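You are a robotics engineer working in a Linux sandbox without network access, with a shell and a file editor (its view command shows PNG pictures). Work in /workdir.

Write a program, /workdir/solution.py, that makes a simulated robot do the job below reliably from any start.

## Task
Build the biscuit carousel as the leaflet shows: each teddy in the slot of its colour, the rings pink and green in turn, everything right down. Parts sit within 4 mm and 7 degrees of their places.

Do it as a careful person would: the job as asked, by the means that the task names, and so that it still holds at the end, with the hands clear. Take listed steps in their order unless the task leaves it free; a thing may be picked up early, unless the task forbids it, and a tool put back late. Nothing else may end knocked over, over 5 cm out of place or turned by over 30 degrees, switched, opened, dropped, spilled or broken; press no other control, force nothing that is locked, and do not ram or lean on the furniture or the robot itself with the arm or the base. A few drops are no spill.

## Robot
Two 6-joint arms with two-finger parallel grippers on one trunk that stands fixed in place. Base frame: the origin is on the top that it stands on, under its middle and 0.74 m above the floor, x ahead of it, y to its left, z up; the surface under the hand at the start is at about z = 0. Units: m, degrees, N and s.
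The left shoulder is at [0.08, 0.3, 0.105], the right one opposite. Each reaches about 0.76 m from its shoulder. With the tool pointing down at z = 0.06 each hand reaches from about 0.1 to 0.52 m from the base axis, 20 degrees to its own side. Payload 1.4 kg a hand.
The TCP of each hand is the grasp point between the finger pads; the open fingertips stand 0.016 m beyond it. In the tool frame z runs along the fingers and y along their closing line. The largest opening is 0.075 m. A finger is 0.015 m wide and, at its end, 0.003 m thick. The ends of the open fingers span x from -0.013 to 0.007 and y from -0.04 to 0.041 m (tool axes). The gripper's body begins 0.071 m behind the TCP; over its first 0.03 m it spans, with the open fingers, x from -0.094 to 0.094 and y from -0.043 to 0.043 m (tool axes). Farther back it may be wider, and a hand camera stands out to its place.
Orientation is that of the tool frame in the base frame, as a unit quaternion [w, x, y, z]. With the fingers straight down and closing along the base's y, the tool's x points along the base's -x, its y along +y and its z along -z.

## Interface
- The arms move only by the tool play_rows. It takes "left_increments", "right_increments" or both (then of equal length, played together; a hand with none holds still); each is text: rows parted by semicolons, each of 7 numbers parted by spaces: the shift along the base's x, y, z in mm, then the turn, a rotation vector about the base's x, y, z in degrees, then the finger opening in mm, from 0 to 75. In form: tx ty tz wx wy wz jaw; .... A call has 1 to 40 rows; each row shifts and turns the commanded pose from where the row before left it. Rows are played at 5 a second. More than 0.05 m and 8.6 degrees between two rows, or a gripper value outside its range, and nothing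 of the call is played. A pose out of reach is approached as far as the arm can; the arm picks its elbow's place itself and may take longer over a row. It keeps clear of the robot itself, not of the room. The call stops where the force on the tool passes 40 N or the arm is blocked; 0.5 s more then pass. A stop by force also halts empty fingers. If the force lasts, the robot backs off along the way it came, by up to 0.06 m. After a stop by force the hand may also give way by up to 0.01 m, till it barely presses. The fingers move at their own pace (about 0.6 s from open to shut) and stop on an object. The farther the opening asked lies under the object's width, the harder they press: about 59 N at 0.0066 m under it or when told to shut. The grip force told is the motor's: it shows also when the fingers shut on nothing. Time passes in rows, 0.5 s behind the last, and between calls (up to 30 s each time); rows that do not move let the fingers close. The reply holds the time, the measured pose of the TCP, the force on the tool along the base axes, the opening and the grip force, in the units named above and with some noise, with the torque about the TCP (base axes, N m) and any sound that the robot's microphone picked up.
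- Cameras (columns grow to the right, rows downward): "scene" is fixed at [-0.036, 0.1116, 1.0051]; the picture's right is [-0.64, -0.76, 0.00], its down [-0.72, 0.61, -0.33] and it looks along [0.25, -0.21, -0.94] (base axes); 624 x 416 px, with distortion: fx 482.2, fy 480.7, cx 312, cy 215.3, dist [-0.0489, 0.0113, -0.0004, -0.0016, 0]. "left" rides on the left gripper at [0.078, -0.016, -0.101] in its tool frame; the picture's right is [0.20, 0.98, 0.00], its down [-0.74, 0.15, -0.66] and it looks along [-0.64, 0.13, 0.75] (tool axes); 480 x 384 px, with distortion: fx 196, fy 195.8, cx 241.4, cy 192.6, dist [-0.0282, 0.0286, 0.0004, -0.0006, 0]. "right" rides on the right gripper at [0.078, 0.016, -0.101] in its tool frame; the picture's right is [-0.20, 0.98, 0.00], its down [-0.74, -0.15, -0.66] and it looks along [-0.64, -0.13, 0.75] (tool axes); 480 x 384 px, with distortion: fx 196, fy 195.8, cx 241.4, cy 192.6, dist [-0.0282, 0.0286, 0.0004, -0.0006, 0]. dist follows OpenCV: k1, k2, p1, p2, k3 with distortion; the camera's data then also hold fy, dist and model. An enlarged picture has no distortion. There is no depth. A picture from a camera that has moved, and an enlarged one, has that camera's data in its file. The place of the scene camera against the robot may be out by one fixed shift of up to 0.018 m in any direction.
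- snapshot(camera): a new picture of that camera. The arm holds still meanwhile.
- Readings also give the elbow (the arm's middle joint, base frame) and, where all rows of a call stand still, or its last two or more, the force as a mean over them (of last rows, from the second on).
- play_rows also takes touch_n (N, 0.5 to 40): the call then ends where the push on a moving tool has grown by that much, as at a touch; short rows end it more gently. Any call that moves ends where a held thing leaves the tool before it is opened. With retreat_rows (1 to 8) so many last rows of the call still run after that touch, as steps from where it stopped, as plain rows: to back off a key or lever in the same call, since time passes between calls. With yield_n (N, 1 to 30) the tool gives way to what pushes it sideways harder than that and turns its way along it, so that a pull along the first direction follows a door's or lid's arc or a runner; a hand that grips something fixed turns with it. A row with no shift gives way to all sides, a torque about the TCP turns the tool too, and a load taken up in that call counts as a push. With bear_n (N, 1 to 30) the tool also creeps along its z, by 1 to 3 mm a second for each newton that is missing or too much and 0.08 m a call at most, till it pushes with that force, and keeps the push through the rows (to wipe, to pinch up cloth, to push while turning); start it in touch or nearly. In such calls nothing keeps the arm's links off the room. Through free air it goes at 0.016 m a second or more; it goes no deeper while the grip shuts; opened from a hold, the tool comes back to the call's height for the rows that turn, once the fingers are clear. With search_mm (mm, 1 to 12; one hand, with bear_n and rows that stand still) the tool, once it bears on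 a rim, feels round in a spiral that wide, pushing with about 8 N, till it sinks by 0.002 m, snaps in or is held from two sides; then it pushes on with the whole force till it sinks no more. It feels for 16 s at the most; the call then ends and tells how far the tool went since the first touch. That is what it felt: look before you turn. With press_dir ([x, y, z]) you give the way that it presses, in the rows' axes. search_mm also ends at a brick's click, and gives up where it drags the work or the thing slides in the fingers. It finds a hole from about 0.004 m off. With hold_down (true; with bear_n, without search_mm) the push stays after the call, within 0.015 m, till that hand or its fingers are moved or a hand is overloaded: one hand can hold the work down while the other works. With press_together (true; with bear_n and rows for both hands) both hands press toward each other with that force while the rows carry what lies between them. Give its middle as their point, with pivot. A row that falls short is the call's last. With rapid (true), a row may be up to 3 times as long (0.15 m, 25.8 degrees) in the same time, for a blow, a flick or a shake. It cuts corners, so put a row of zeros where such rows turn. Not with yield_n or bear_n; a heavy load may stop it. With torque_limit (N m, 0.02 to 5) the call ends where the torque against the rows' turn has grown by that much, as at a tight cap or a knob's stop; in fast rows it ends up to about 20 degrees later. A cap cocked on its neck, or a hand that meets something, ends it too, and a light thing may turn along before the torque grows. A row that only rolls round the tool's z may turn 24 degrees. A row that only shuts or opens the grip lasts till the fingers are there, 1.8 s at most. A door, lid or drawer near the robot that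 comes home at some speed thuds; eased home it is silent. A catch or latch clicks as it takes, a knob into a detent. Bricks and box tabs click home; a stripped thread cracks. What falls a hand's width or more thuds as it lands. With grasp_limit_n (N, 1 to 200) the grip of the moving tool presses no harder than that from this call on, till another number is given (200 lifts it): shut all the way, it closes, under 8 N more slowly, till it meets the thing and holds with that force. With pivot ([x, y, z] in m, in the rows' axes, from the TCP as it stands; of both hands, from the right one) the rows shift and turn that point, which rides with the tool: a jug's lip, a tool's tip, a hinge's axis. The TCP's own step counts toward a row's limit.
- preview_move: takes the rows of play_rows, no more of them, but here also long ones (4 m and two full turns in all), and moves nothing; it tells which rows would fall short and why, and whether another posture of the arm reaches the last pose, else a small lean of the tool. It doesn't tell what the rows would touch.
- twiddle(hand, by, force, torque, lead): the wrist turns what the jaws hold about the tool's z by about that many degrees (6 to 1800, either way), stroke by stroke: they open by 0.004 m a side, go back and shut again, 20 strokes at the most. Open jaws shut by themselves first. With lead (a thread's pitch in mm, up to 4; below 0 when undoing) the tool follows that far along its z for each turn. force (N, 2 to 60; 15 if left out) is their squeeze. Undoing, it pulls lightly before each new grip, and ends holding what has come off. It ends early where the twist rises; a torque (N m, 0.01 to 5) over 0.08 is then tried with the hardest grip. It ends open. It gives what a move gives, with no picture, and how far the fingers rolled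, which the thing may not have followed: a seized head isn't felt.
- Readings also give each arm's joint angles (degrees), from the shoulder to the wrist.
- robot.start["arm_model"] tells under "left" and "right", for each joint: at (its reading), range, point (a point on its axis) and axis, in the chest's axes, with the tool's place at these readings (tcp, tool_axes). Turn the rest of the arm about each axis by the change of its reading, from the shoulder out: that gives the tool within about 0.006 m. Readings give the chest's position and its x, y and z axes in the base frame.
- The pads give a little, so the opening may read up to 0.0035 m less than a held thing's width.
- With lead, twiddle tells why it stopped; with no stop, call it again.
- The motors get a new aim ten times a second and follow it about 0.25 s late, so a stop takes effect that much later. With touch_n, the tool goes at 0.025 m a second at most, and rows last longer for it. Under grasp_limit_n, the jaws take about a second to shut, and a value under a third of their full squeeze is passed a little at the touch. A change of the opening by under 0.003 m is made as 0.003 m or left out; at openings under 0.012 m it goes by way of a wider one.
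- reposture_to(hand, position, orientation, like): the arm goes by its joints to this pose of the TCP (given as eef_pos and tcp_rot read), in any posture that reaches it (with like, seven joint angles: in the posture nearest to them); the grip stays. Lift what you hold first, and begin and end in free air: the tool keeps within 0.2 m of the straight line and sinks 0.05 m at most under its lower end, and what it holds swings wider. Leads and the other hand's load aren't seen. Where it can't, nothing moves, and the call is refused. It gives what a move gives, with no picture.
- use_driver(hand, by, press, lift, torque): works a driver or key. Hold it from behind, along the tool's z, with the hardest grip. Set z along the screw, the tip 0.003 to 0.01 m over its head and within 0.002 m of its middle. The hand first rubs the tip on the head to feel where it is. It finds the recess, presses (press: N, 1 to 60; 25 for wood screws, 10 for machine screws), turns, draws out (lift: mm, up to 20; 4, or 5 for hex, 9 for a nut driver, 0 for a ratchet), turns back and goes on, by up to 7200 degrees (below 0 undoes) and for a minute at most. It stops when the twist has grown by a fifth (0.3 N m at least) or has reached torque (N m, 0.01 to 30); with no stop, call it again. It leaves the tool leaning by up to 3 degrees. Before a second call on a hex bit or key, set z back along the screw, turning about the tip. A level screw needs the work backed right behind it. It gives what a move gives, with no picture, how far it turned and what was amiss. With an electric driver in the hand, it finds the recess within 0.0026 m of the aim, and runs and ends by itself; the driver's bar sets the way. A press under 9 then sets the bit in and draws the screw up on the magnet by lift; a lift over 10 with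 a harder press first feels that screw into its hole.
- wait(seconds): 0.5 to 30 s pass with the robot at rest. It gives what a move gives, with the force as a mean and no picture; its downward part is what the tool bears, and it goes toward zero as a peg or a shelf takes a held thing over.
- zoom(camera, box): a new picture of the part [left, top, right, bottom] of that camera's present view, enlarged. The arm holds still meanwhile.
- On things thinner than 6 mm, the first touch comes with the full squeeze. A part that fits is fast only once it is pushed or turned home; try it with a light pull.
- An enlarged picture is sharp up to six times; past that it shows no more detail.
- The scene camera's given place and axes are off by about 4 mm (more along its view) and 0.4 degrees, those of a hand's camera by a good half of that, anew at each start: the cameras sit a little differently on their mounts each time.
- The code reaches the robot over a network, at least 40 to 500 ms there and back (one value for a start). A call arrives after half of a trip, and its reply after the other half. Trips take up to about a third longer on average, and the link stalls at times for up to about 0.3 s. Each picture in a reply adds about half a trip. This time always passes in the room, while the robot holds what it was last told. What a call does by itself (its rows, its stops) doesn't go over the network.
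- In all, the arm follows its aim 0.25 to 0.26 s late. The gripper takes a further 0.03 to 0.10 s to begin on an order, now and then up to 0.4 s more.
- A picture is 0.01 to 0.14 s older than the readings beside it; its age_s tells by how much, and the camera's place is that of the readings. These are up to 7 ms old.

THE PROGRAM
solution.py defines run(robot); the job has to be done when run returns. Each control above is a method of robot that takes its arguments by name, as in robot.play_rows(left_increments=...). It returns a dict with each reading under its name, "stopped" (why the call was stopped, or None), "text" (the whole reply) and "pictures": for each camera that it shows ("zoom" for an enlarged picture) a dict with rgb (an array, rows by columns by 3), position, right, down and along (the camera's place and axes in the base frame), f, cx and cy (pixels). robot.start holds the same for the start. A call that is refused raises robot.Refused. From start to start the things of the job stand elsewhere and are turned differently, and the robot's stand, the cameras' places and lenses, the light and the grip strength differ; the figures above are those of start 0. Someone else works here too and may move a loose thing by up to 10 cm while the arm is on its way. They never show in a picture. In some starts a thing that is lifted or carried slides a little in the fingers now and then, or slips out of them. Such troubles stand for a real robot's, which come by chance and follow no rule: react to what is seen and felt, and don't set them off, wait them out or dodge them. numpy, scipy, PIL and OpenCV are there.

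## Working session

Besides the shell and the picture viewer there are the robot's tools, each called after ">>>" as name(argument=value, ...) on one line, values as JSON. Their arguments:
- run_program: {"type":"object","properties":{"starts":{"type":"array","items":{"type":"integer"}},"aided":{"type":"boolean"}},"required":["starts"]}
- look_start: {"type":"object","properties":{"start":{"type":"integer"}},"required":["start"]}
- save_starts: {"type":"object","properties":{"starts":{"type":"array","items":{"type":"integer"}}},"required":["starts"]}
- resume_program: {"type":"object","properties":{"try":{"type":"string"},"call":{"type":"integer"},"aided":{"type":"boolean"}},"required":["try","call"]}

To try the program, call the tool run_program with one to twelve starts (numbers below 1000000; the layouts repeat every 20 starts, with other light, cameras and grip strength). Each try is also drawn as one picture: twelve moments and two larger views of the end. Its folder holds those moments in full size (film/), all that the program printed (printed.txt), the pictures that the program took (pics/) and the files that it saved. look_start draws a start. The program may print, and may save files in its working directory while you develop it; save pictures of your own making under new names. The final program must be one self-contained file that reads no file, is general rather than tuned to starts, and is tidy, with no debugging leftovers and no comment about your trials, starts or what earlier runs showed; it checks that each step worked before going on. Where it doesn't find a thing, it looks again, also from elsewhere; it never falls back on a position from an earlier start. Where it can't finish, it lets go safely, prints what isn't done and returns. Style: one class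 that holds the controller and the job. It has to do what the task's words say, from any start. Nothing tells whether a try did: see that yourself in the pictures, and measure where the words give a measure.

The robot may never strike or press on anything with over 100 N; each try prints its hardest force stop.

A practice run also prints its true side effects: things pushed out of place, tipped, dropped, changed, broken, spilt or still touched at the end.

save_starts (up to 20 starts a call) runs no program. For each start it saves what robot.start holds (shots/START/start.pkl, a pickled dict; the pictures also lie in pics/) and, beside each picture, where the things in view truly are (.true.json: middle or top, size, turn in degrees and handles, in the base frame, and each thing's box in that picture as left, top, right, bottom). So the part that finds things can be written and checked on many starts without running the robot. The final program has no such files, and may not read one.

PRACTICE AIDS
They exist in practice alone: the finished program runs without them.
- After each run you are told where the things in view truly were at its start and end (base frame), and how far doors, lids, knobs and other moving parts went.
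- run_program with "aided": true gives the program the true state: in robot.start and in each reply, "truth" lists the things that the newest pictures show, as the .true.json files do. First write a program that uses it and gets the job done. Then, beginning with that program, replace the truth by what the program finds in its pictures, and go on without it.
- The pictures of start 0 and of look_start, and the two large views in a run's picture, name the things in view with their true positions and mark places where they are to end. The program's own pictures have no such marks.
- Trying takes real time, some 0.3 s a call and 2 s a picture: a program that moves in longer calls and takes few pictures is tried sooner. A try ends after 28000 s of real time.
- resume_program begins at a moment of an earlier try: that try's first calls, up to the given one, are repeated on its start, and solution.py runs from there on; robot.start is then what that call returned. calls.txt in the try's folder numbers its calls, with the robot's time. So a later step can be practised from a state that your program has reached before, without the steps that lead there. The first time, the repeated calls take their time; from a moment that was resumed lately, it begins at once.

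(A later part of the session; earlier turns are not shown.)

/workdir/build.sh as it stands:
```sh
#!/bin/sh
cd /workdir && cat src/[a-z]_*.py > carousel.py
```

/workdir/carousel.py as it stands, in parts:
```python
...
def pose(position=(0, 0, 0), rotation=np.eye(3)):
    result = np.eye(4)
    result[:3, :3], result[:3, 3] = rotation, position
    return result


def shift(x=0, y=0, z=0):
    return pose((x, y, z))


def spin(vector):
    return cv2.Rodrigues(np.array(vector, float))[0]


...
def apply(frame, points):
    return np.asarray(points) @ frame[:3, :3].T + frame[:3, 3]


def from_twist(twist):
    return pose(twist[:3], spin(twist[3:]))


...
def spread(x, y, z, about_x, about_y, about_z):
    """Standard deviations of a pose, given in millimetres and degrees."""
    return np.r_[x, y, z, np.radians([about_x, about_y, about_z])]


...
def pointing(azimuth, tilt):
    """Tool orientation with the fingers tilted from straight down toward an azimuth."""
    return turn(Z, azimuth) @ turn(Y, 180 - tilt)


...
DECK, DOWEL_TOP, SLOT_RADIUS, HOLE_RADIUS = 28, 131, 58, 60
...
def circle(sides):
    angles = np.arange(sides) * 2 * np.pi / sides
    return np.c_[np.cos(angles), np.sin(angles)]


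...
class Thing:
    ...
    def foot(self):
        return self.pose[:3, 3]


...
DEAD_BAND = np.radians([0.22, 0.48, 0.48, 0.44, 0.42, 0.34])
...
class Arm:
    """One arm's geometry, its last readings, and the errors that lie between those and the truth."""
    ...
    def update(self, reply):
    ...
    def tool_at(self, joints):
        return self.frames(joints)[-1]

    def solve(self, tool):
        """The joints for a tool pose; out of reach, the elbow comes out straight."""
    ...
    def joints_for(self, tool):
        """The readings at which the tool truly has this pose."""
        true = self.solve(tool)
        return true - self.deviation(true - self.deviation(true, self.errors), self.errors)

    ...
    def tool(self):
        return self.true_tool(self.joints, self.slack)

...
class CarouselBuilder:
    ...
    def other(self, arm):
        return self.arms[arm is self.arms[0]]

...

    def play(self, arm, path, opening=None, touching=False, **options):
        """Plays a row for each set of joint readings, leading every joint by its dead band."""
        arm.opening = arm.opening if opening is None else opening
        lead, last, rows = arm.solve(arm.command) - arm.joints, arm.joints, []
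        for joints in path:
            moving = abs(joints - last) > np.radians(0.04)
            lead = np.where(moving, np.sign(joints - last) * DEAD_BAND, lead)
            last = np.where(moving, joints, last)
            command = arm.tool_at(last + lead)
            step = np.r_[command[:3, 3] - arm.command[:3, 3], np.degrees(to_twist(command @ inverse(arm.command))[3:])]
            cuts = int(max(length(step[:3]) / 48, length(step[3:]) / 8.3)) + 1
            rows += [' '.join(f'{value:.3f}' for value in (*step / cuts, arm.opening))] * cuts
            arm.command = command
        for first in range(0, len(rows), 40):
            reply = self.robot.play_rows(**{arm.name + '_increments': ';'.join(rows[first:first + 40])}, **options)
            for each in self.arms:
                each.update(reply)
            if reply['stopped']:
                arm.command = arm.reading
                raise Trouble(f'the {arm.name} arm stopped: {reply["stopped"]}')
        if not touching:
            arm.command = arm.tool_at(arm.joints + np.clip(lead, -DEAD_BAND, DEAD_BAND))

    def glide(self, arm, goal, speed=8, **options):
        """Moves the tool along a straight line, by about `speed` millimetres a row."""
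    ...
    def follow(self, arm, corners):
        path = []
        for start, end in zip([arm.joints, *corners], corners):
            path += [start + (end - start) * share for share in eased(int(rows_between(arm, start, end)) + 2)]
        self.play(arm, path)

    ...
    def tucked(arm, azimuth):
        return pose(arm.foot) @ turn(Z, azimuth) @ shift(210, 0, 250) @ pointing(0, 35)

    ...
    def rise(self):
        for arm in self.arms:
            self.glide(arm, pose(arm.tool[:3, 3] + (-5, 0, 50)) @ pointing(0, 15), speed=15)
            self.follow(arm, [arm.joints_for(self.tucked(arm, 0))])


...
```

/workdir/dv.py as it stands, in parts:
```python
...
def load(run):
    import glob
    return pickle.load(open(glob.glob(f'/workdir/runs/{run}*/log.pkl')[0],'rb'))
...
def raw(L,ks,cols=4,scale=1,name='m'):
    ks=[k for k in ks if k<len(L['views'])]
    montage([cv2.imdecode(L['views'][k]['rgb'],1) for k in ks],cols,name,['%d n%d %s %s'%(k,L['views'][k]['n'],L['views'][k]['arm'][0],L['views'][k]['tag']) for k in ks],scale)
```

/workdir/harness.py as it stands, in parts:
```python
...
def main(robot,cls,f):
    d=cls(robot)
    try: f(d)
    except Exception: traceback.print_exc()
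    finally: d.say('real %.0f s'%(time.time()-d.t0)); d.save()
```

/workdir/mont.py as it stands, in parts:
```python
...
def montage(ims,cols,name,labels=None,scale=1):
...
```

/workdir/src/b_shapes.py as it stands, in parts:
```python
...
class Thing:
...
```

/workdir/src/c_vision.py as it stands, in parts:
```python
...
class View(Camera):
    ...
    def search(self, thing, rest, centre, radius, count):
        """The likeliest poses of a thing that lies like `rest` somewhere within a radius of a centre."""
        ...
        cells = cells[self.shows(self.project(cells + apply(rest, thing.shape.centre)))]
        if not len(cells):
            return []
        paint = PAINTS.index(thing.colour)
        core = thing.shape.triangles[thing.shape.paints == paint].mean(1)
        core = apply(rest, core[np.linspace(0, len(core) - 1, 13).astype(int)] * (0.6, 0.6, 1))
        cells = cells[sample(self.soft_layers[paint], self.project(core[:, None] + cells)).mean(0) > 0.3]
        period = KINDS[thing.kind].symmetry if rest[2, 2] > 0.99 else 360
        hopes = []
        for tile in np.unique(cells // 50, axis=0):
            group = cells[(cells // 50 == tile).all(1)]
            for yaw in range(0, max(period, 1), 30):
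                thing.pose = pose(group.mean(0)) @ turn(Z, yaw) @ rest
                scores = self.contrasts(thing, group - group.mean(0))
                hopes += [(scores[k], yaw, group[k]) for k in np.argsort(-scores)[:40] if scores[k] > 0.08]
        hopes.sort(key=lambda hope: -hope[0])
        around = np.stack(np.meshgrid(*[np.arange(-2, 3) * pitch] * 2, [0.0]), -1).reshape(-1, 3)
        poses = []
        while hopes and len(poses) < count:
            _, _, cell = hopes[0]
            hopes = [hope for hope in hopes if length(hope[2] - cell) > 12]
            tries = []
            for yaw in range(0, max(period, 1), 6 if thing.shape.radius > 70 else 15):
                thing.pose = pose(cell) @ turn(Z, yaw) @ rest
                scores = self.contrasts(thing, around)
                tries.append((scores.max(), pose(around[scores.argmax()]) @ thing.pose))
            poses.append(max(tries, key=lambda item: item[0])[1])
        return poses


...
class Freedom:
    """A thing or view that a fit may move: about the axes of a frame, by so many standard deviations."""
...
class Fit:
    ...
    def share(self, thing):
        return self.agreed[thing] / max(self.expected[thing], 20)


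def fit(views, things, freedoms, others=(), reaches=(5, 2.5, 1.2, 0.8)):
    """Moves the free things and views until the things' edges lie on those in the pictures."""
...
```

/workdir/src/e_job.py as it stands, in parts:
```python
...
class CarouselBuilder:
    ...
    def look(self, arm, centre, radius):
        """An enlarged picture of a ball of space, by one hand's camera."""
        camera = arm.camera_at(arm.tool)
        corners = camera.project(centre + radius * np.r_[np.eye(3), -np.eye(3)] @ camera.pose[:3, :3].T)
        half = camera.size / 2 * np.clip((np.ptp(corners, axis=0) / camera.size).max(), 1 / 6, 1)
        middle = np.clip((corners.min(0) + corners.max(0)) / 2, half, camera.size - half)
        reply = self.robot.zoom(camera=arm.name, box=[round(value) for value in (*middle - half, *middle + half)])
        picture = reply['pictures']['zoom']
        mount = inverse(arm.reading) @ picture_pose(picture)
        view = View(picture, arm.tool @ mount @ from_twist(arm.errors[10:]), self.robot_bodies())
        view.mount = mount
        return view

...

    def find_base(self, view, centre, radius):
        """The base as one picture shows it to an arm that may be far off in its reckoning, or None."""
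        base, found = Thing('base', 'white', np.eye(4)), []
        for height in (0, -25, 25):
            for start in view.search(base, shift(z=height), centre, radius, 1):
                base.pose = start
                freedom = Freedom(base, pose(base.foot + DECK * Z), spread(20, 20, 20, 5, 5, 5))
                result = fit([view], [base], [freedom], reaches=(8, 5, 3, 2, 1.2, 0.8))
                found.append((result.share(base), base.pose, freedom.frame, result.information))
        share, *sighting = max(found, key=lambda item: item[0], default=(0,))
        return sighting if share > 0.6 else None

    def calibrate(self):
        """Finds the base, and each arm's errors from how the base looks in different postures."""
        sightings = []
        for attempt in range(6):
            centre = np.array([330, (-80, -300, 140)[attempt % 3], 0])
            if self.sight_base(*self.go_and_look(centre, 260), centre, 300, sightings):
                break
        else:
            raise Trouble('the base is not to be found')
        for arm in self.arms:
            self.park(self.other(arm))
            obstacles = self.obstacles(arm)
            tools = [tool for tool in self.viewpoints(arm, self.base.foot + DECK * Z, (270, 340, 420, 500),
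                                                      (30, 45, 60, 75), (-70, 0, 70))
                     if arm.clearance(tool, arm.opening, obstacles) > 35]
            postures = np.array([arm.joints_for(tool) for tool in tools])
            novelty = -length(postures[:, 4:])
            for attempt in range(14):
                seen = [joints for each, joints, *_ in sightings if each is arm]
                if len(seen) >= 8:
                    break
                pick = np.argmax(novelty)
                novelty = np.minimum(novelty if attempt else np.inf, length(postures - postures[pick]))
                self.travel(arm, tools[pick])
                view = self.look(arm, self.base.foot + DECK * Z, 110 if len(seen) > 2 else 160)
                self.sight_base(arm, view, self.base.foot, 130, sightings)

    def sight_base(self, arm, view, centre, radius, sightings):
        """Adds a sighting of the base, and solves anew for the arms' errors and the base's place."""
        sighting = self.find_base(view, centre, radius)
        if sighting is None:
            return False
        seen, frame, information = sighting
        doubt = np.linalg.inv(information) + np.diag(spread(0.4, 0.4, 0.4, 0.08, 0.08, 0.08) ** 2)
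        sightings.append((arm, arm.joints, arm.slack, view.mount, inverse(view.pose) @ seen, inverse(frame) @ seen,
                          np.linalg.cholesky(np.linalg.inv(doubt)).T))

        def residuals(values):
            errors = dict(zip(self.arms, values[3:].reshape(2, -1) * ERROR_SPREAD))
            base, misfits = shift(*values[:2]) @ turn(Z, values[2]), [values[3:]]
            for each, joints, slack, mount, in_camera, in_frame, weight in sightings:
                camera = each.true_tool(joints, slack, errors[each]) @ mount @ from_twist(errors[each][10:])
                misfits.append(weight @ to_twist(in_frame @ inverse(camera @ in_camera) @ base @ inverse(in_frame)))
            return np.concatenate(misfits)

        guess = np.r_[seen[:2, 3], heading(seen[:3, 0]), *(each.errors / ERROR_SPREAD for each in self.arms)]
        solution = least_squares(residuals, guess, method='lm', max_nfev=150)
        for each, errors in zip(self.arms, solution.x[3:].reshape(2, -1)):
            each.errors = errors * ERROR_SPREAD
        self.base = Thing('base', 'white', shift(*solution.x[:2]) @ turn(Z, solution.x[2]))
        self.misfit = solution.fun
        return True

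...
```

View /workdir/v/m.png

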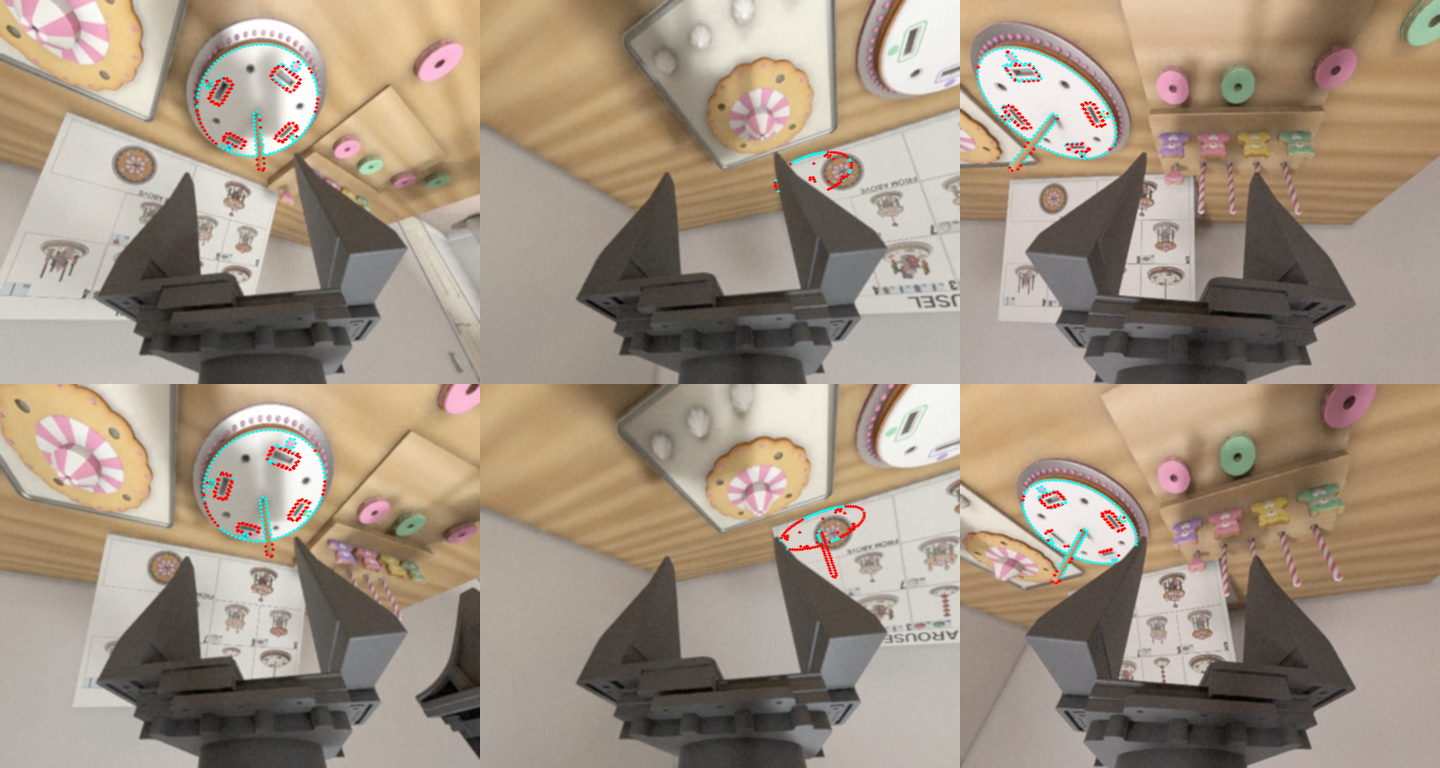

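```bash
cd /workdir && python3 - <<'E'
s=open('src/c_vision.py').read()
s=s.replace("""        hopes = []
        for tile""","""        large = thing.shape.radius > 70
        hopes = []
        for tile""")
s=s.replace("for yaw in range(0, max(period, 1), 30):","for yaw in range(0, max(period, 1), 360 if thing.kind == 'base' else 12 if large else 30):")
s=s.replace("6 if thing.shape.radius > 70 else 15","6 if large else 15")
open('src/c_vision.py','w').write(s)
s=open('src/e_job.py').read()
s=s.replace("1 / 6, 1)","1 / 6, 0.6)")
a=s.index("    def find_base"); b=s.index("    def calibrate")
s=s[:a]+'''    def find_base(self, arm, view, centre, radius):
        """The base as a sharp picture shows it to an arm that may be far off in its reckoning, or None."""
        def settle(start):
            base.pose = start
            freedom = Freedom(base, pose(base.foot + DECK * Z), spread(20, 20, 20, 5, 5, 5))
            result = fit([view], [base], [freedom], reaches=(8, 5, 3, 2, 1.2, 0.8))
            return result.share(base), view, base.pose, freedom.frame, result.information

        base = Thing('base', 'white', np.eye(4))
        for _ in range(2):
            found = [(0,)]
            for height in (0, -25, 25):
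                found += map(settle, view.search(base, shift(z=height), centre, radius, 1))
                share, *sighting = max(found, key=lambda item: item[0])
                if share > 0.65:
                    return sighting
            if share < 0.3:
                break
            centre, radius = apply(sighting[1], DECK * Z), 50
            view = self.look(arm, centre, 95)
        return None

'''+s[b:]
s=s.replace("""        sighting = self.find_base(view, centre, radius)
""","""        sighting = self.find_base(arm, view, centre, radius)
""").replace("seen, frame, information = sighting","view, seen, frame, information = sighting")
s=s.replace("110 if len(seen) > 2 else 160","100 if len(seen) > 2 else 130")
open('src/e_job.py','w').write(s)
E
./build.sh
```

```text
(no output)
```

>>> run_program(starts=[4])

```text
start 4: the program ran to its end; ended at 180 s after 56 calls; force stops 0; side effects: none; picture: runs/009_start4/film.png
truly, at the start (base frame, m): carousel base middle [0.364, -0.054, 0.065], turned -89.0 degrees; carousel teddy middle [0.401, 0.175, 0.042], turned -90.0 degrees; striped sugar pole middle [0.466, 0.301, 0.067], turned -90.0 degrees; meringue middle [0.267, -0.217, 0.017], turned -87.0 degrees; carousel teddy middle [0.401, 0.295, 0.042], turned -90.0 degrees; striped sugar pole middle [0.466, 0.253, 0.067], turned -90.0 degrees; meringue middle [0.27, -0.267, 0.017], turned -87.0 degrees; carousel teddy middle [0.401, 0.115, 0.042], turned -90.0 degrees; striped sugar pole middle [0.466, 0.205, 0.067], turned -90.0 degrees; meringue middle [0.272, -0.317, 0.017], turned -87.0 degrees; carousel teddy middle [0.401, 0.235, 0.042], turned -90.0 degrees; striped sugar pole middle [0.466, 0.157, 0.067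], turned -90.0 degrees; meringue middle [0.275, -0.367, 0.017], turned -87.0 degrees; ring biscuit middle [0.315, 0.315, 0.016], turned 150.0 degrees; ring biscuit middle [0.331, 0.205, 0.016], turned -90.0 degrees; ring biscuit middle [0.331, 0.123, 0.016], turned -90.0 degrees
truly, at the end (base frame, m): carousel base middle [0.364, -0.054, 0.065], turned -89.0 degrees; carousel teddy middle [0.401, 0.175, 0.042], turned -90.0 degrees; striped sugar pole middle [0.466, 0.301, 0.067], turned -90.0 degrees; meringue middle [0.267, -0.217, 0.017], turned -87.0 degrees; carousel teddy middle [0.401, 0.295, 0.042], turned -90.0 degrees; striped sugar pole middle [0.466, 0.253, 0.067], turned -90.0 degrees; meringue middle [0.27, -0.267, 0.017], turned -87.0 degrees; carousel teddy middle [0.401, 0.115, 0.042], turned -90.0 degrees; striped sugar pole middle [0.466, 0.205, 0.067], turned -90.0 degrees; meringue middle [0.272, -0.317, 0.017], turned -87.0 degrees; carousel teddy middle [0.401, 0.235, 0.042], turned -90.0 degrees; striped sugar pole middle [0.466, 0.157, 0.067], turned -90.0 degrees; meringue middle [0.275, -0.367, 0.017], turned -87.0 degrees; ring biscuit middle [0.315, 0.315, 0.016], turned 150.0 degrees; ring biscuit middle [0.331, 0.205, 0.016], turned -90.0 degrees; ring biscuit middle [0.331, 0.123, 0.016], turned -90.0 degrees
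[39 t141] base [365.2 -52.8   0.    0.    0.    1. ] misfit [[ 2.  -0.9 -0.5  0.  -0.9 -1.3]
 [-0.9 -0.8  0.6 -1.3 -1.6 -0.1]
 [ 1.8 -0.1 -1.1 -0.2  0.1  1.3]
 [-0.6 -0.3  0.4 -0.8 -1.6 -0.4]
 [-0.7  0.6 -0.7  1.  -1.3  0.6]
 [ 1.6 -1.7  1.   0.5  1.1  0.5]
 [-0.6  0.5 -1.1  1.1 -0.9  0. ]
 [-0.5 -0.3  0.5 -0.9 -1.1  0.7]
 [-0.3  0.5  0.3  2.  -0.3  1.3]
 [-0.3 -1.6  1.7 -0.7 -1.6 -1.1]
 [ 0.4 -0.2 -1.7  2.1  0.9 -2.6]
 [-3.   3.6  2.5 -0.8 -2.5  2.5]
 [-1.1 -1.  -1.8 -2.4 -1.2 -0.2]
 [ 0.3 -0.9 -1.   1.7  1.2 -1.2]
 [-0.7  2.6  0.4  1.9  1.5 -1.2]
 [ 2.3  0.3  1.4 -2.2 -2.8  0.5]]
[39 t141] left [ 0.2 -0.  -0.5  0.6 -0.6 -0.3 -1.1  0.8  0.3 -0.4 -0.9 -0.   1.9  0.6  0.8  0.8]
[39 t141] right [ 0.8 -0.4 -0.6 -0.7  1.4 -1.  -0.4  2.4 -1.  -0.8 -0.4  0.  -1.  -0.9  0.8  0.6]
[56 t179] real 165 s
```

```bash
cd /workdir && cat > t4.py <<'E'
from dv import *
from carousel import *
import time
L=load('009'); n=len(L['views']); print(n); raw(L,range(n-20,n),5,0.8)
for m in L['moves']: print(m['n'],m['arm'][0],len(m['path']),np.degrees(m['q']-m['path'][-1]).round(2),np.sign(m['path'][-1]-m['path'][-3]))
E
python3 t4.py; tail -5 runs/009_start4/calls.txt | cut -c1-200
```

```text
24
1 l 5 [ 0.22  0.23 -0.02  0.05  0.12  0.04] [-1. -1.  1. -1. -1. -1.]
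2 l 10 [-0.45 -0.41  0.02  0.16 -0.16 -0.03] [ 1. -1.  1.  1.  1.  1.]
3 r 5 [-0.29  0.73 -0.55  0.19 -0.12  0.01] [ 1. -1.  1. -1.  1.  1.]
4 r 10 [ 0.13 -0.66  0.31  0.12 -0.07 -0.33] [-1. -1.  1.  1. -1. -1.]
5 r 12 [-0.11 -0.44  0.14  0.02  0.    0.26] [ 1.  1. -1.  1. -1. -1.]
7 r 18 [1.43 0.   0.12 0.04 0.7  1.13] [-1. -1.  1. -1. -1.  1.]
8 l 12 [ 0.3   0.04 -0.11  0.41 -0.01 -0.24] [-1.  1. -1. -1. -1. -1.]
10 l 25 [-0.41  0.62 -0.62 -0.28 -0.09  0.14] [ 1. -1.  1. -1.  1.  1.]
12 l 20 [-0.61 -0.55  0.32  0.48 -0.02 -1.03] [-1. -1. -1.  1. -1. -1.]
14 l 40 [-0.18  0.58 -0.78  0.53  0.02  0.44] [ 1.  1. -1.  1.  1. -1.]
16 l 39 [-0.13  0.86 -1.02  0.93 -0.4  -0.09] [ 1.  1.  1. -1.  1.  1.]
18 l 15 [ 0.06 -0.25 -0.23  0.47  0.46  0.18] [-1. -1.  1. -1. -1. -1.]
20 l 35 [-0.16  0.49 -0.64  0.42 -0.36  0.46] [ 1. -1. -1.  1.  1. -1.]
22 l 32 [ 0.    0.42 -0.89  0.9   0.18 -0.55] [-1.  1. -1.  1. -1.  1.]
24 l 32 [-0.76 -0.41  0.37 -0.33 -0.45 -0.43] [ 1. -1.  1. -1.  1. -1.]
25 r 16 [-0.3  -0.67  1.22 -0.44  0.31 -0.34] [ 1.  1. -1.  1.  1.  1.]
27 r 27 [ 0.69  0.44 -0.99  0.68  0.2   0.53] [-1. -1.  1. -1. -1. -1.]
30 r 46 [-0.18 -0.34  0.28 -0.21 -0.   -0.45] [ 1. -1. -1.  1.  1.  1.]
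32 r 37 [ 0.2   0.58  0.43 -0.62  0.57  0.49] [ 1.  1.  1. -1.  1. -1.]
34 r 35 [ 0.15  0.   -0.52  0.2   0.6  -0.02] [-1. -1. -1.  1. -1.  1.]
36 r 25 [-0.08  0.41 -0.73  0.9   0.31  0.38] [ 1.  1. -1.  1.  1. -1.]
38 r 20 [-0.3  -0.26  0.29 -0.59 -0.17 -0.69] [ 1. -1.  1. -1.  1.  1.]
40 l 12 [ 0.11  0.02  0.34 -0.06  0.11  0.22] [-1.  1.  1. -1.  1.  1.]
42 r 18 [ 0.48  0.28 -0.03 -0.2   0.23  0.37] [-1.  1. -1. -1. -1. -1.]
44 r 19 [ 0.36 -0.19 -0.02  0.36  0.71  0.11] [ 1.  1. -1. -1.  1.  1.]
46 r 25 [ 0.17 -0.29  0.04 -0.21  0.08 -0.03] [-1. -1.  1.  1.  1.  1.]
47 l 11 [-0.9  -0.3  -0.14 -0.02 -0.67 -1.01] [-1. -1.  1.  1.  1.  1.]
49 l 11 [ 0.32  0.96 -0.91  0.14 -0.05  0.22] [ 1.  1. -1. -1. -1. -1.]
51 r 8 [-0.14 -0.49  0.28  0.13 -0.28 -0.17] [ 1. -1.  1.  1. -1. -1.]
53 r 11 [-0.72  0.92  0.    0.07 -0.86 -0.59] [ 1.  1. -1. -1.  1. -1.]
55 l 8 [ 0.13 -0.84  1.07 -0.37  0.48  0.46] [ 1. -1.  1.  1.  1.  1.]
52 172.8 s zoom
53 176.0 s play_rows
54 176.3 s zoom
55 179.0 s play_rows
56 179.3 s zoom
```

View /workdir/v/m.png

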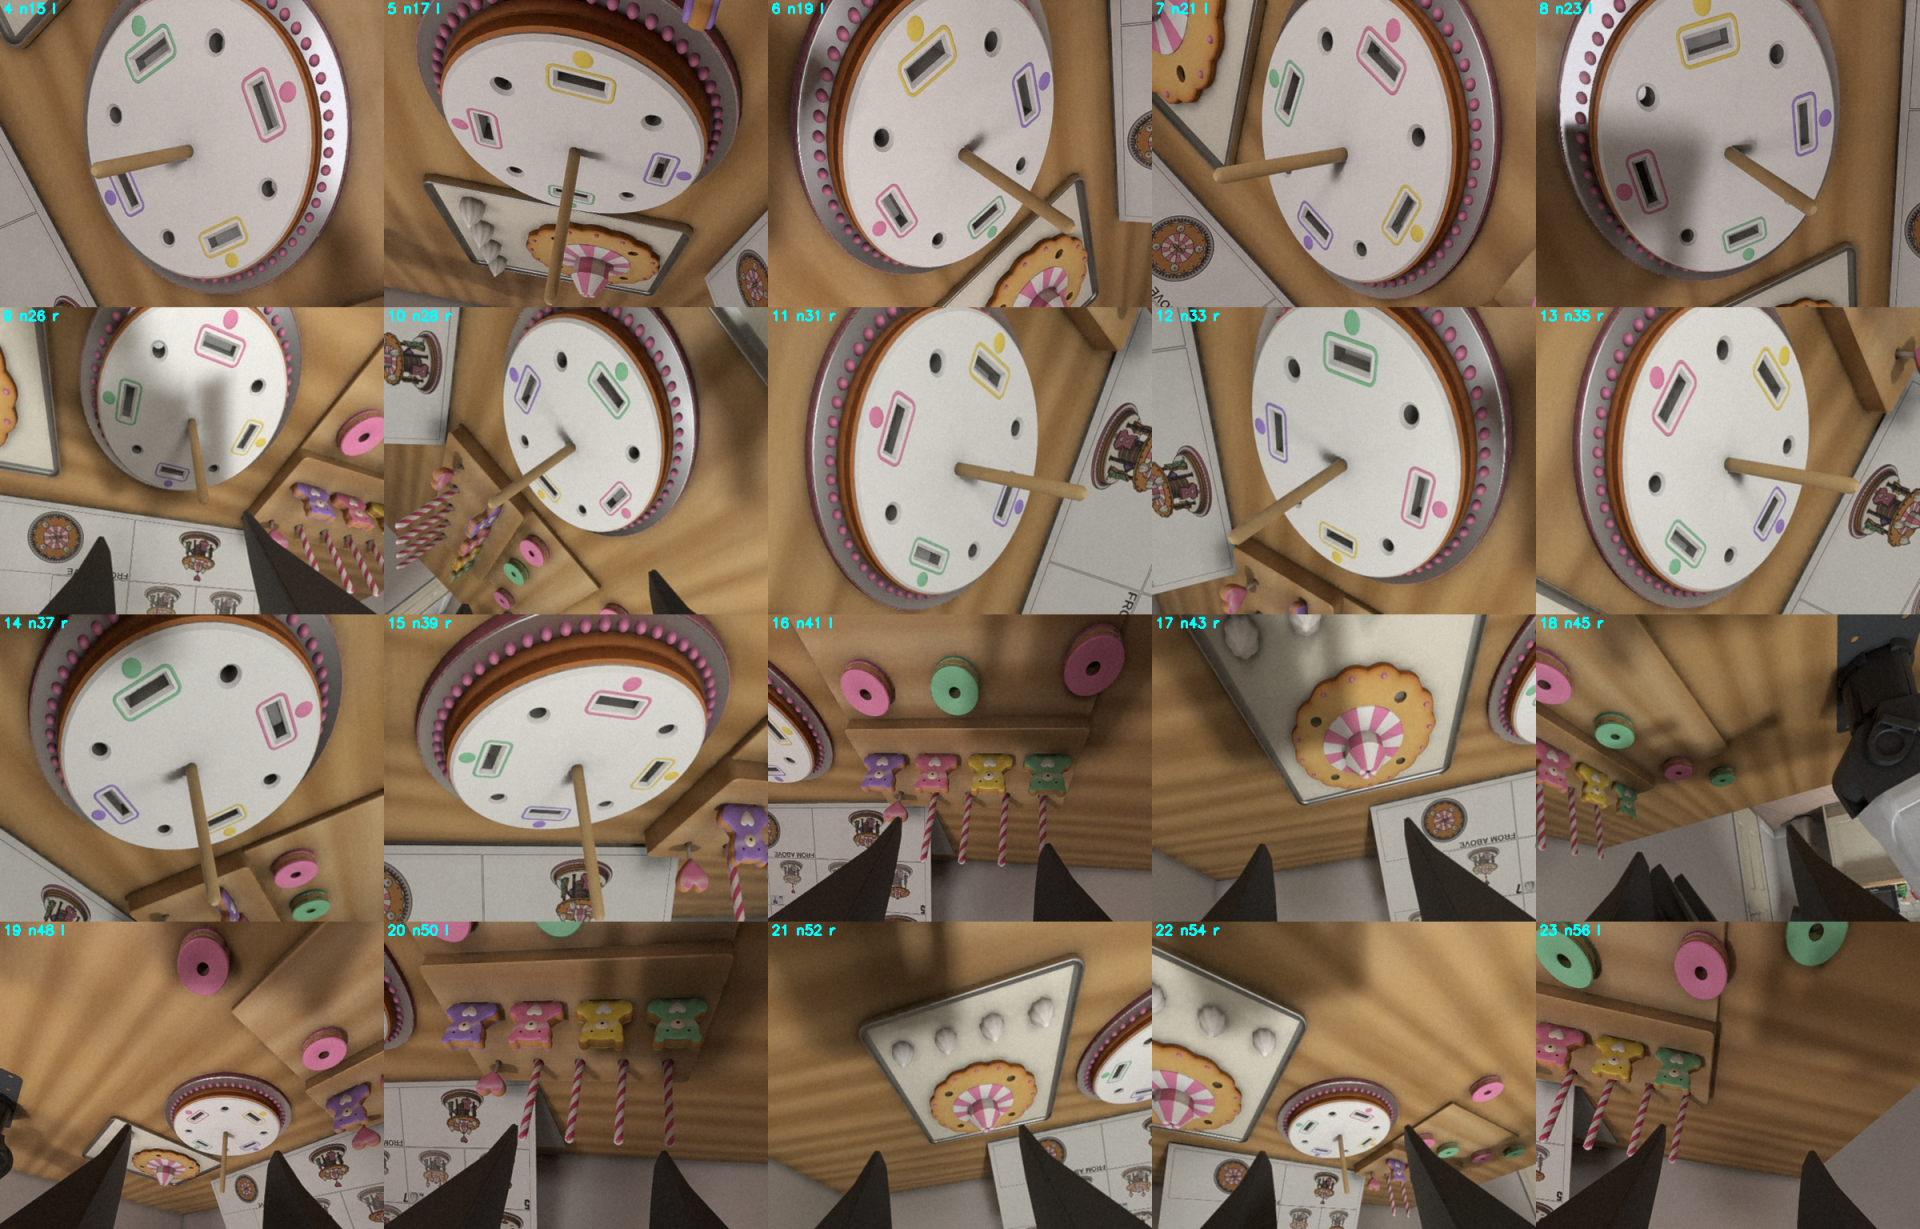

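```bash
cd /workdir && cat > t5.py <<'E'
from dv import *
from carousel import *
import sys
L=load(sys.argv[1])
for name in ('left','right'):
    a=Arm(name,L['start']); T=a.reading.copy(); data=[]; hist=[T.copy()]
    for l in L['log']:
        if l['name']!='play_rows' or name+'_increments' not in l['kw']: continue
        for row in l['kw'][name+'_increments'].split(';'):
            v=np.array(row.split(),float); T[:3,3]+=v[:3]; T[:3,:3]=spin(np.radians(v[3:6]))@T[:3,:3]; hist.append(T.copy())
        a.update(l['r']); data.append((len(hist)-1,a.joints))
    def model(x):
        Q=np.array([a.solve(pose(x[:3])@T@from_twist(np.r_[0,0,0,np.radians(x[3:6])])) for T in hist]); band=np.radians(x[6:12]); q=Q[0].copy(); out=[]
        for c in Q: q=np.clip(q,c-band,c+band); out.append(q)
        return np.array([np.degrees(j-out[k]) for k,j in data])
    s=least_squares(lambda x:model(x).ravel(),np.r_[np.zeros(6),np.full(6,0.4)],loss='soft_l1',f_scale=0.2,diff_step=None,x_scale=np.r_[1,1,1,np.full(9,.1)])
    print(name,s.x); r=model(s.x); print(r.std(0)); 
    if len(sys.argv)>2: print(r.round(2))
E
python3 t5.py 009 v
```

```text
left [-0.54  0.16  0.55  0.07  0.01 -0.11  0.26  0.35  0.33  0.38  0.43  0.4 ]
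[0.25 0.25 0.29 0.28 0.22 0.29]
[[ 0.07  0.44 -0.13 -0.02  0.02 -0.01]
 [-0.16 -0.14  0.16 -0.1  -0.05  0.18]
 [ 0.06 -0.2   0.35  0.3  -0.07 -0.22]
 [-0.13  0.2  -0.34 -0.28 -0.21 -0.01]
 [ 0.04 -0.3   0.26 -0.02  0.12 -0.05]
 [-0.05  0.27 -0.4   0.52 -0.09  0.23]
 [-0.1   0.09 -0.15 -0.02 -0.42 -0.12]
 [-0.1   0.11 -0.15  0.31 -0.01 -0.23]
 [ 0.13  0.36 -0.11  0.27 -0.03  0.51]
 [-0.09 -0.13  0.07  0.39 -0.08 -0.17]
 [ 0.17 -0.03 -0.02 -0.01  0.31  0.19]
 [ 0.13 -0.22  0.3  -0.09  0.39  0.5 ]
 [-0.91 -0.22  0.14 -0.22 -0.37 -0.63]
 [ 0.05  0.14 -0.07  0.03 -0.19 -0.06]
 [-0.01 -0.47  0.8  -0.61  0.22  0.34]]
right [-0.11 -0.04 -0.5  -0.15 -0.07  0.08  0.29  0.37  0.55  0.46  0.29  0.35]
[0.31 0.34 0.27 0.19 0.31 0.26]
[[-0.11  0.96 -0.74  0.39 -0.08  0.03]
 [-0.3   0.12  0.17  0.15  0.03 -0.46]
 [-0.04 -0.58  0.28  0.1   0.08 -0.02]
 [ 0.49  0.1  -0.03  0.21  0.64  0.51]
 [-0.06 -0.32  0.49 -0.1   0.11 -0.12]
 [ 0.02 -0.07 -0.19  0.38  0.07  0.14]
 [ 0.08 -0.19 -0.1   0.02 -0.14 -0.28]
 [ 1.01 -0.18 -0.27  0.36  0.72  0.48]
 [ 0.39  0.2   0.32 -0.14  0.21  0.36]
 [ 0.18 -0.08  0.04 -0.06  0.52 -0.1 ]
 [-0.01 -0.26  0.05  0.3   0.19  0.14]
 [-0.3  -0.24  0.19  0.04 -0.5  -0.2 ]
 [-0.1   0.15 -0.04 -0.21  0.    0.02]
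 [ 0.18 -0.14 -0.12  0.3   0.33  0.03]
 [ 0.17  0.16 -0.07 -0.08  0.37 -0.02]
 [ 0.09 -0.44  0.22  0.06  0.26 -0.22]
 [-0.08  0.23  0.13 -0.04 -0.33 -0.33]]
```

```bash
cd /workdir && python3 - <<'E'
s=open('src/e_job.py').read()
s=s.replace("""            lead = np.where(moving, np.sign(joints - last) * DEAD_BAND, lead)
""","""            way = np.sign(joints - last)
            lead = np.where(moving, way * np.clip(way * lead, DEAD_BAND, 2 * DEAD_BAND), lead)
""")
s=s.replace("""        if not touching:
            arm.command = arm.tool_at(arm.joints + np.clip(lead, -DEAD_BAND, DEAD_BAND))
""","").replace("opening=None, touching=False, **options","opening=None, **options")
open('src/e_job.py','w').write(s)
E
./build.sh
cat > solution.py <<'E'
import sys; sys.path.insert(0,'/workdir')
from harness import *
from carousel import *
def go(d):
    d.rise(); rng=np.random.default_rng(1)
    for a in d.arms:
        s=np.sign(a.foot[1]); d.follow(d.other(a),[d.other(a).joints_for(d.tucked(d.other(a),-30*s))])
        for p,az,tilt in (((330,100*s,200),-40*s,30),((350,-50*s,200),-50*s,45),((300,200*s,180),60*s,20)):
            T=pose(p)@pointing(az,tilt); d.follow(a,[a.joints_for(T)])
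            q=a.joints; a.update(d.robot.wait(seconds=1)); print('creep',np.degrees(a.joints-q).round(2))
            for k in range(5):
                T=pose(rng.normal(0,2,3)+(0,0,-6 if k<3 else 0))@T; out=[]
                for it in range(3):
                    d.glide(a,T,speed=3); e=a.tool[:3,3]-T[:3,3]; out.append(e.round(1))
                print(a.name,*out,np.degrees(a.joints-a.joints_for(T)).round(2))
        d.follow(a,[a.joints_for(d.tucked(a,30*s))])
def run(robot): main(robot,Dev,go)
E
```

```text
(no output)
```

>>> run_program(starts=[4])

```text
start 4: the program ran to its end; ended at 173 s after 110 calls; force stops 0; side effects: none; picture: runs/010_start4/film.png
truly, at the start (base frame, m): carousel base middle [0.364, -0.054, 0.065], turned -89.0 degrees; carousel teddy middle [0.401, 0.175, 0.042], turned -90.0 degrees; striped sugar pole middle [0.466, 0.301, 0.067], turned -90.0 degrees; meringue middle [0.267, -0.217, 0.017], turned -87.0 degrees; carousel teddy middle [0.401, 0.295, 0.042], turned -90.0 degrees; striped sugar pole middle [0.466, 0.253, 0.067], turned -90.0 degrees; meringue middle [0.27, -0.267, 0.017], turned -87.0 degrees; carousel teddy middle [0.401, 0.115, 0.042], turned -90.0 degrees; striped sugar pole middle [0.466, 0.205, 0.067], turned -90.0 degrees; meringue middle [0.272, -0.317, 0.017], turned -87.0 degrees; carousel teddy middle [0.401, 0.235, 0.042], turned -90.0 degrees; striped sugar pole middle [0.466, 0.157, 0.067], turned -90.0 degrees; meringue middle [0.275, -0.367, 0.017], turned -87.0 degrees; ring biscuit middle [0.315, 0.315, 0.016], turned 150.0 degrees; ring biscuit middle [0.331, 0.205, 0.016], turned -90.0 degrees; ring biscuit middle [0.331, 0.123, 0.016], turned -90.0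 degrees
truly, at the end (base frame, m): carousel base middle [0.364, -0.054, 0.065], turned -89.0 degrees; carousel teddy middle [0.401, 0.175, 0.042], turned -90.0 degrees; striped sugar pole middle [0.466, 0.301, 0.067], turned -90.0 degrees; meringue middle [0.267, -0.217, 0.017], turned -87.0 degrees; carousel teddy middle [0.401, 0.295, 0.042], turned -90.0 degrees; striped sugar pole middle [0.466, 0.253, 0.067], turned -90.0 degrees; meringue middle [0.27, -0.267, 0.017], turned -87.0 degrees; carousel teddy middle [0.401, 0.115, 0.042], turned -90.0 degrees; striped sugar pole middle [0.466, 0.205, 0.067], turned -90.0 degrees; meringue middle [0.272, -0.317, 0.017], turned -87.0 degrees; carousel teddy middle [0.401, 0.235, 0.042], turned -90.0 degrees; striped sugar pole middle [0.466, 0.157, 0.067], turned -90.0 degrees; meringue middle [0.275, -0.367, 0.017], turned -87.0 degrees; ring biscuit middle [0.315, 0.315, 0.016], turned 150.0 degrees; ring biscuit middle [0.331, 0.205, 0.016], turned -90.0 degrees; ring biscuit middle [0.331, 0.123, 0.016], turned -90.0 degrees
 -0.9 -2.3] [ 0.3  0.8 -0.4] [ 0.24  0.11 -0.17  0.31 -0.01  0.15]
left [0.3 0.1 0.3] [-0.3  1.1 -0.1] [ 0.5 -1.4  1. ] [-0.28 -0.08  0.13 -0.55 -0.1   0.06]
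left [ 0.6 -0.4 -0.7] [ 0.5 -0.4 -0.5] [-0.2  0.2  0.9] [-0.25 -0.11 -0.03  0.07 -0.25 -0.19]
left [-1.4  0.6 -0.8] [-1.7  0.5 -1.4] [0.3 0.3 0.5] [ 0.25  0.03 -0.17  0.17  0.08  0.01]
left [ 0.3 -1.1  0.5] [-1.8  0.4 -1.8] [ 0.5  1.5 -2.4] [ 0.31  0.14  0.15  0.15 -0.    0.28]
creep [-0.02  0.08 -0.05  0.08 -0.06 -0.04]
left [ 0.3 -0.  -0.2] [ 0.4  1.3 -0.9] [0.2 0.  0.3] [-0.18 -0.03 -0.02 -0.07 -0.04  0.28]
left [-0.6  0.7 -0.4] [-0.5  0.9 -2.1] [0.  0.7 0.6] [-0.13  0.06 -0.18  0.21 -0.17  0.14]
left [-0.2 -0.3  2.3] [ 0.5 -0.2  0.2] [ 0.3 -0.1 -0.1] [-0.19 -0.    0.02 -0.09 -0.04  0.  ]
left [ 1.2 -1.   0. ] [ 0.  -0.7  0.6] [-1.5  0.9  0.2] [ 0.23 -0.04 -0.01  0.42  0.06 -0.17]
left [-0.4  0.3 -0.6] [ 1.1 -0.4  0.2] [-1.5 -0.3  0.2] [-0.36  0.   -0.04  0.32  0.01  0.03]
creep [-0.03 -0.1   0.12 -0.14 -0.12 -0.11]
right [-0.2 -0.2 -0.9] [-0.4 -0.1  0.9] [-1.3 -0.3 -0.2] [-0.12 -0.11  0.1   0.19 -0.09  0.  ]
right [-0.1 -0.6 -1.1] [ 0.9  0.9 -1.8] [-0.4  1.3 -1.3] [ 0.47  0.26 -0.03  0.    0.27  0.28]
right [-2.2  0.2 -0. ] [-0.2 -0.5 -0.1] [ 0.1  0.  -1.2] [-0.24  0.25 -0.07  0.12 -0.11  0.15]
right [-0.1  0.3  0.4] [0.7 0.5 0.5] [0.8 0.3 0.5] [ 0.17  0.06 -0.12 -0.09  0.11  0.1 ]
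right [-1.4  0.4 -1.5] [ 0.3 -0.9 -0.3] [2.1 1.4 0.2] [ 0.33  0.46 -0.46 -0.1   0.4   0.18]
creep [ 0.02  0.04 -0.07  0.03  0.01  0.01]
right [-0.   0.8  0.4] [-0.2  1.4 -1.9] [ 1.6 -1.9 -1.1] [-0.45  0.12 -0.06  0.25  0.02 -0.2 ]
right [ 1.5 -2.  -1.1] [-1.3  0.3 -0.1] [0.1 1.2 0.7] [-0.07 -0.05  0.08 -0.37  0.06  0.06]
right [ 1.8 -0.9  1. ] [-0.2 -1.2 -5.2] [-0.3 -1.1 -1.4] [ 0.09 -0.01  0.16  0.16 -0.1  -0.11]
right [ 0.6 -0.3  0.6] [ 0.5  0.5 -0.6] [-2.3 -0.5 -1.9] [-0.14  0.01  0.13  0.41 -0.5  -0.18]
right [ 0.8 -0.7  1.3] [-0.9  0.3 -1.2] [-0.9  0.1 -1.6] [-0.23  0.01  0.27 -0.12 -0.49 -0.21]
creep [-0.08  0.02 -0.    0.04 -0.1   0.03]
right [1.5 0.2 0.3] [ 0.2 -1.3 -1.3] [-1.3 -2.4 -1.3] [-0.29 -0.14  0.44  0.01 -0.16 -0.41]
right [1.5 0.6 0. ] [-0.8 -0.3 -1.1] [-1.4 -0.2 -1.2] [-0.17 -0.11  0.37 -0.06 -0.14 -0.21]
right [ 0.2 -0.9  0.5] [ 0.1 -0.6 -0.5] [-1.2 -1.1 -0.4] [ 0.03 -0.14  0.23  0.11 -0.04 -0.11]
right [ 0.3  0.6 -0.3] [-0.1 -0.9 -0.3] [-0.7 -0.  -0.2] [-0.09  0.08 -0.06  0.14 -0.3  -0.4 ]
right [ 0.3 -0.2 -0.5] [0.7 0.4 1. ] [1.  0.8 0.4] [-0.17 -0.18  0.08 -0.32 -0.08  0.36]
[110 t173] real 137 s
```

```bash
cd /workdir && cat > t6.py <<'E'
from dv import *
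from carousel import *
import sys
import matplotlib
E
cat > t6.py <<'E'
from dv import *
from carousel import *
import sys
L=load(sys.argv[1]); ims=[]
for name in ('left','right'):
    a=Arm(name,L['start']); T=a.reading.copy(); data=[]
    for l in L['log']:
        if l['name']!='play_rows' or name+'_increments' not in l['kw']: continue
        for row in l['kw'][name+'_increments'].split(';'):
            v=np.array(row.split(),float); T[:3,3]+=v[:3]; T[:3,:3]=spin(np.radians(v[3:6]))@T[:3,:3]
        a.update(l['r']); data.append((np.degrees(a.solve(T)),np.degrees(a.joints),np.array(l['r'][name+'_joint angles'])[[0,1,3,4,5,6]]))
    c,q,ja=[np.array(x) for x in zip(*data)]
    for j in range(6):
        im=np.full((300,320,3),255,np.uint8); dq=np.diff(q[:,j]); ld=(c-q)[1:,j]; dc=np.diff(c[:,j])
        cv2.line(im,(160,0),(160,300),(200,200,200)); 
        for g in (-1,-.5,0,.5,1): cv2.line(im,(0,int(150-g*140)),(320,int(150-g*140)),(200,200,200))
        for k in range(len(dq)): cv2.circle(im,(int(160+np.clip(dq[k],-1.5,1.5)*100),int(150-ld[k]*140)),3,(255,0,0) if dc[k]>0.02 else (0,0,255) if dc[k]<-0.02 else (0,160,0),-1)
        ims.append(im)
    if name=='left':
        for k in range(3,22): print((c[k]-c[k-1]).round(2),(q[k]-q[k-1]).round(2),(c-q)[k].round(2))
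montage(ims,6,'m')
E
python3 t6.py 010
```

```text
[ 0.92  0.09  2.55 -1.3   0.    0.26] [ 0.21  0.84  0.86 -1.33  0.12  0.3 ] [ 0.52  0.29  0.68 -0.52  0.31  0.43]
[ 0.25 -1.4   0.2   0.    0.15  0.1 ] [ 0.68 -0.19  0.13 -0.05  0.35  0.32] [ 0.09 -0.91  0.75 -0.47  0.11  0.21]
[-1.   -0.44  0.07  0.96 -0.82 -0.74] [-0.41 -0.2  -0.01  0.11 -0.38 -0.42] [-0.5  -1.15  0.83  0.38 -0.33 -0.11]
[-0.23 -0.96  2.13 -2.01  0.82  0.67] [-0.34 -1.21  2.19 -1.04  0.27  0.49] [-0.39 -0.89  0.77 -0.59  0.21  0.07]
[ 1.    1.44 -1.31 -0.16 -0.82 -0.68] [ 0.55  0.3  -0.32 -0.01 -0.19 -0.3 ] [ 0.05  0.24 -0.21 -0.74 -0.42 -0.31]
[-0.78 -0.96  0.96 -0.14 -0.   -0.  ] [-0.23 -0.13  0.34 -0.63  0.08  0.04] [-0.49 -0.58  0.4  -0.25 -0.5  -0.35]
[-0.16 -0.66  1.73 -0.88 -0.04  0.73] [-0.36 -0.75  1.66 -0.64 -0.24  0.09] [-0.29 -0.48  0.48 -0.5  -0.3   0.29]
[ 1.    1.06  0.   -0.06  0.91  0.  ] [ 0.6   0.17  0.1  -0.11  0.26  0.22] [ 0.12  0.41  0.38 -0.45  0.35  0.07]
[-0.78 -0.96 -0.96  0.94 -0.84 -0.67] [-0.4   0.04 -0.12  0.43 -0.26 -0.48] [-0.26 -0.59 -0.47  0.06 -0.23 -0.13]
[ 0.    0.   -0.38 -0.63  0.88  0.75] [ 0.16  0.01 -0.45 -0.13  0.53  0.57] [-0.42 -0.59 -0.4  -0.44  0.12  0.05]
[-0.    0.    0.96 -0.   -0.84 -0.68] [-0.08 -0.27  0.34 -0.28 -0.26 -0.23] [-0.34 -0.33  0.22 -0.16 -0.46 -0.4 ]
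[ 0.    1.1  -0.96  0.88  0.   -0.06] [ 0.01  0.35 -0.2   0.43 -0.05 -0.37] [-0.36  0.42 -0.54  0.29 -0.4  -0.08]
[-0.28 -1.22  1.42 -1.09 -0.11  0.54] [-0.35 -0.1   0.03 -0.1  -0.23  0.19] [-0.29 -0.7   0.85 -0.69 -0.29  0.27]
[ 0.92 -0.22  0.37 -0.26  0.84 -0.68] [ 0.29 -0.35  0.68 -0.5   0.23 -0.15] [ 0.34 -0.56  0.55 -0.45  0.32 -0.26]
[ 0.12  1.18 -1.33  1.14 -0.84  0.68] [ 0.34  0.14 -0.08  0.43 -0.17  0.35] [ 0.12  0.48 -0.7   0.26 -0.35  0.07]
[-15.42  14.1  -12.2  -18.35  -2.44  -4.68] [-14.63  13.42 -11.28 -17.76  -2.01  -4.23] [-0.67  1.16 -1.62 -0.33 -0.79 -0.38]
[-0.24  0.44  2.73 -1.51 -0.13  0.76] [-0.71  0.86  0.85 -1.2  -0.54  0.13] [-0.2   0.74  0.26 -0.65 -0.39  0.26]
[ 1.   -1.44 -0.96 -0.21  1.08 -0.64] [ 0.56 -0.   -0.07 -0.38  0.43 -0.35] [ 0.24 -0.7  -0.63 -0.48  0.26 -0.03]
[-0.   -0.22 -0.15  1.09 -0.84  0.66] [ 0.09 -0.12 -0.32  0.47 -0.16  0.44] [ 0.15 -0.81 -0.46  0.14 -0.41  0.19]
```

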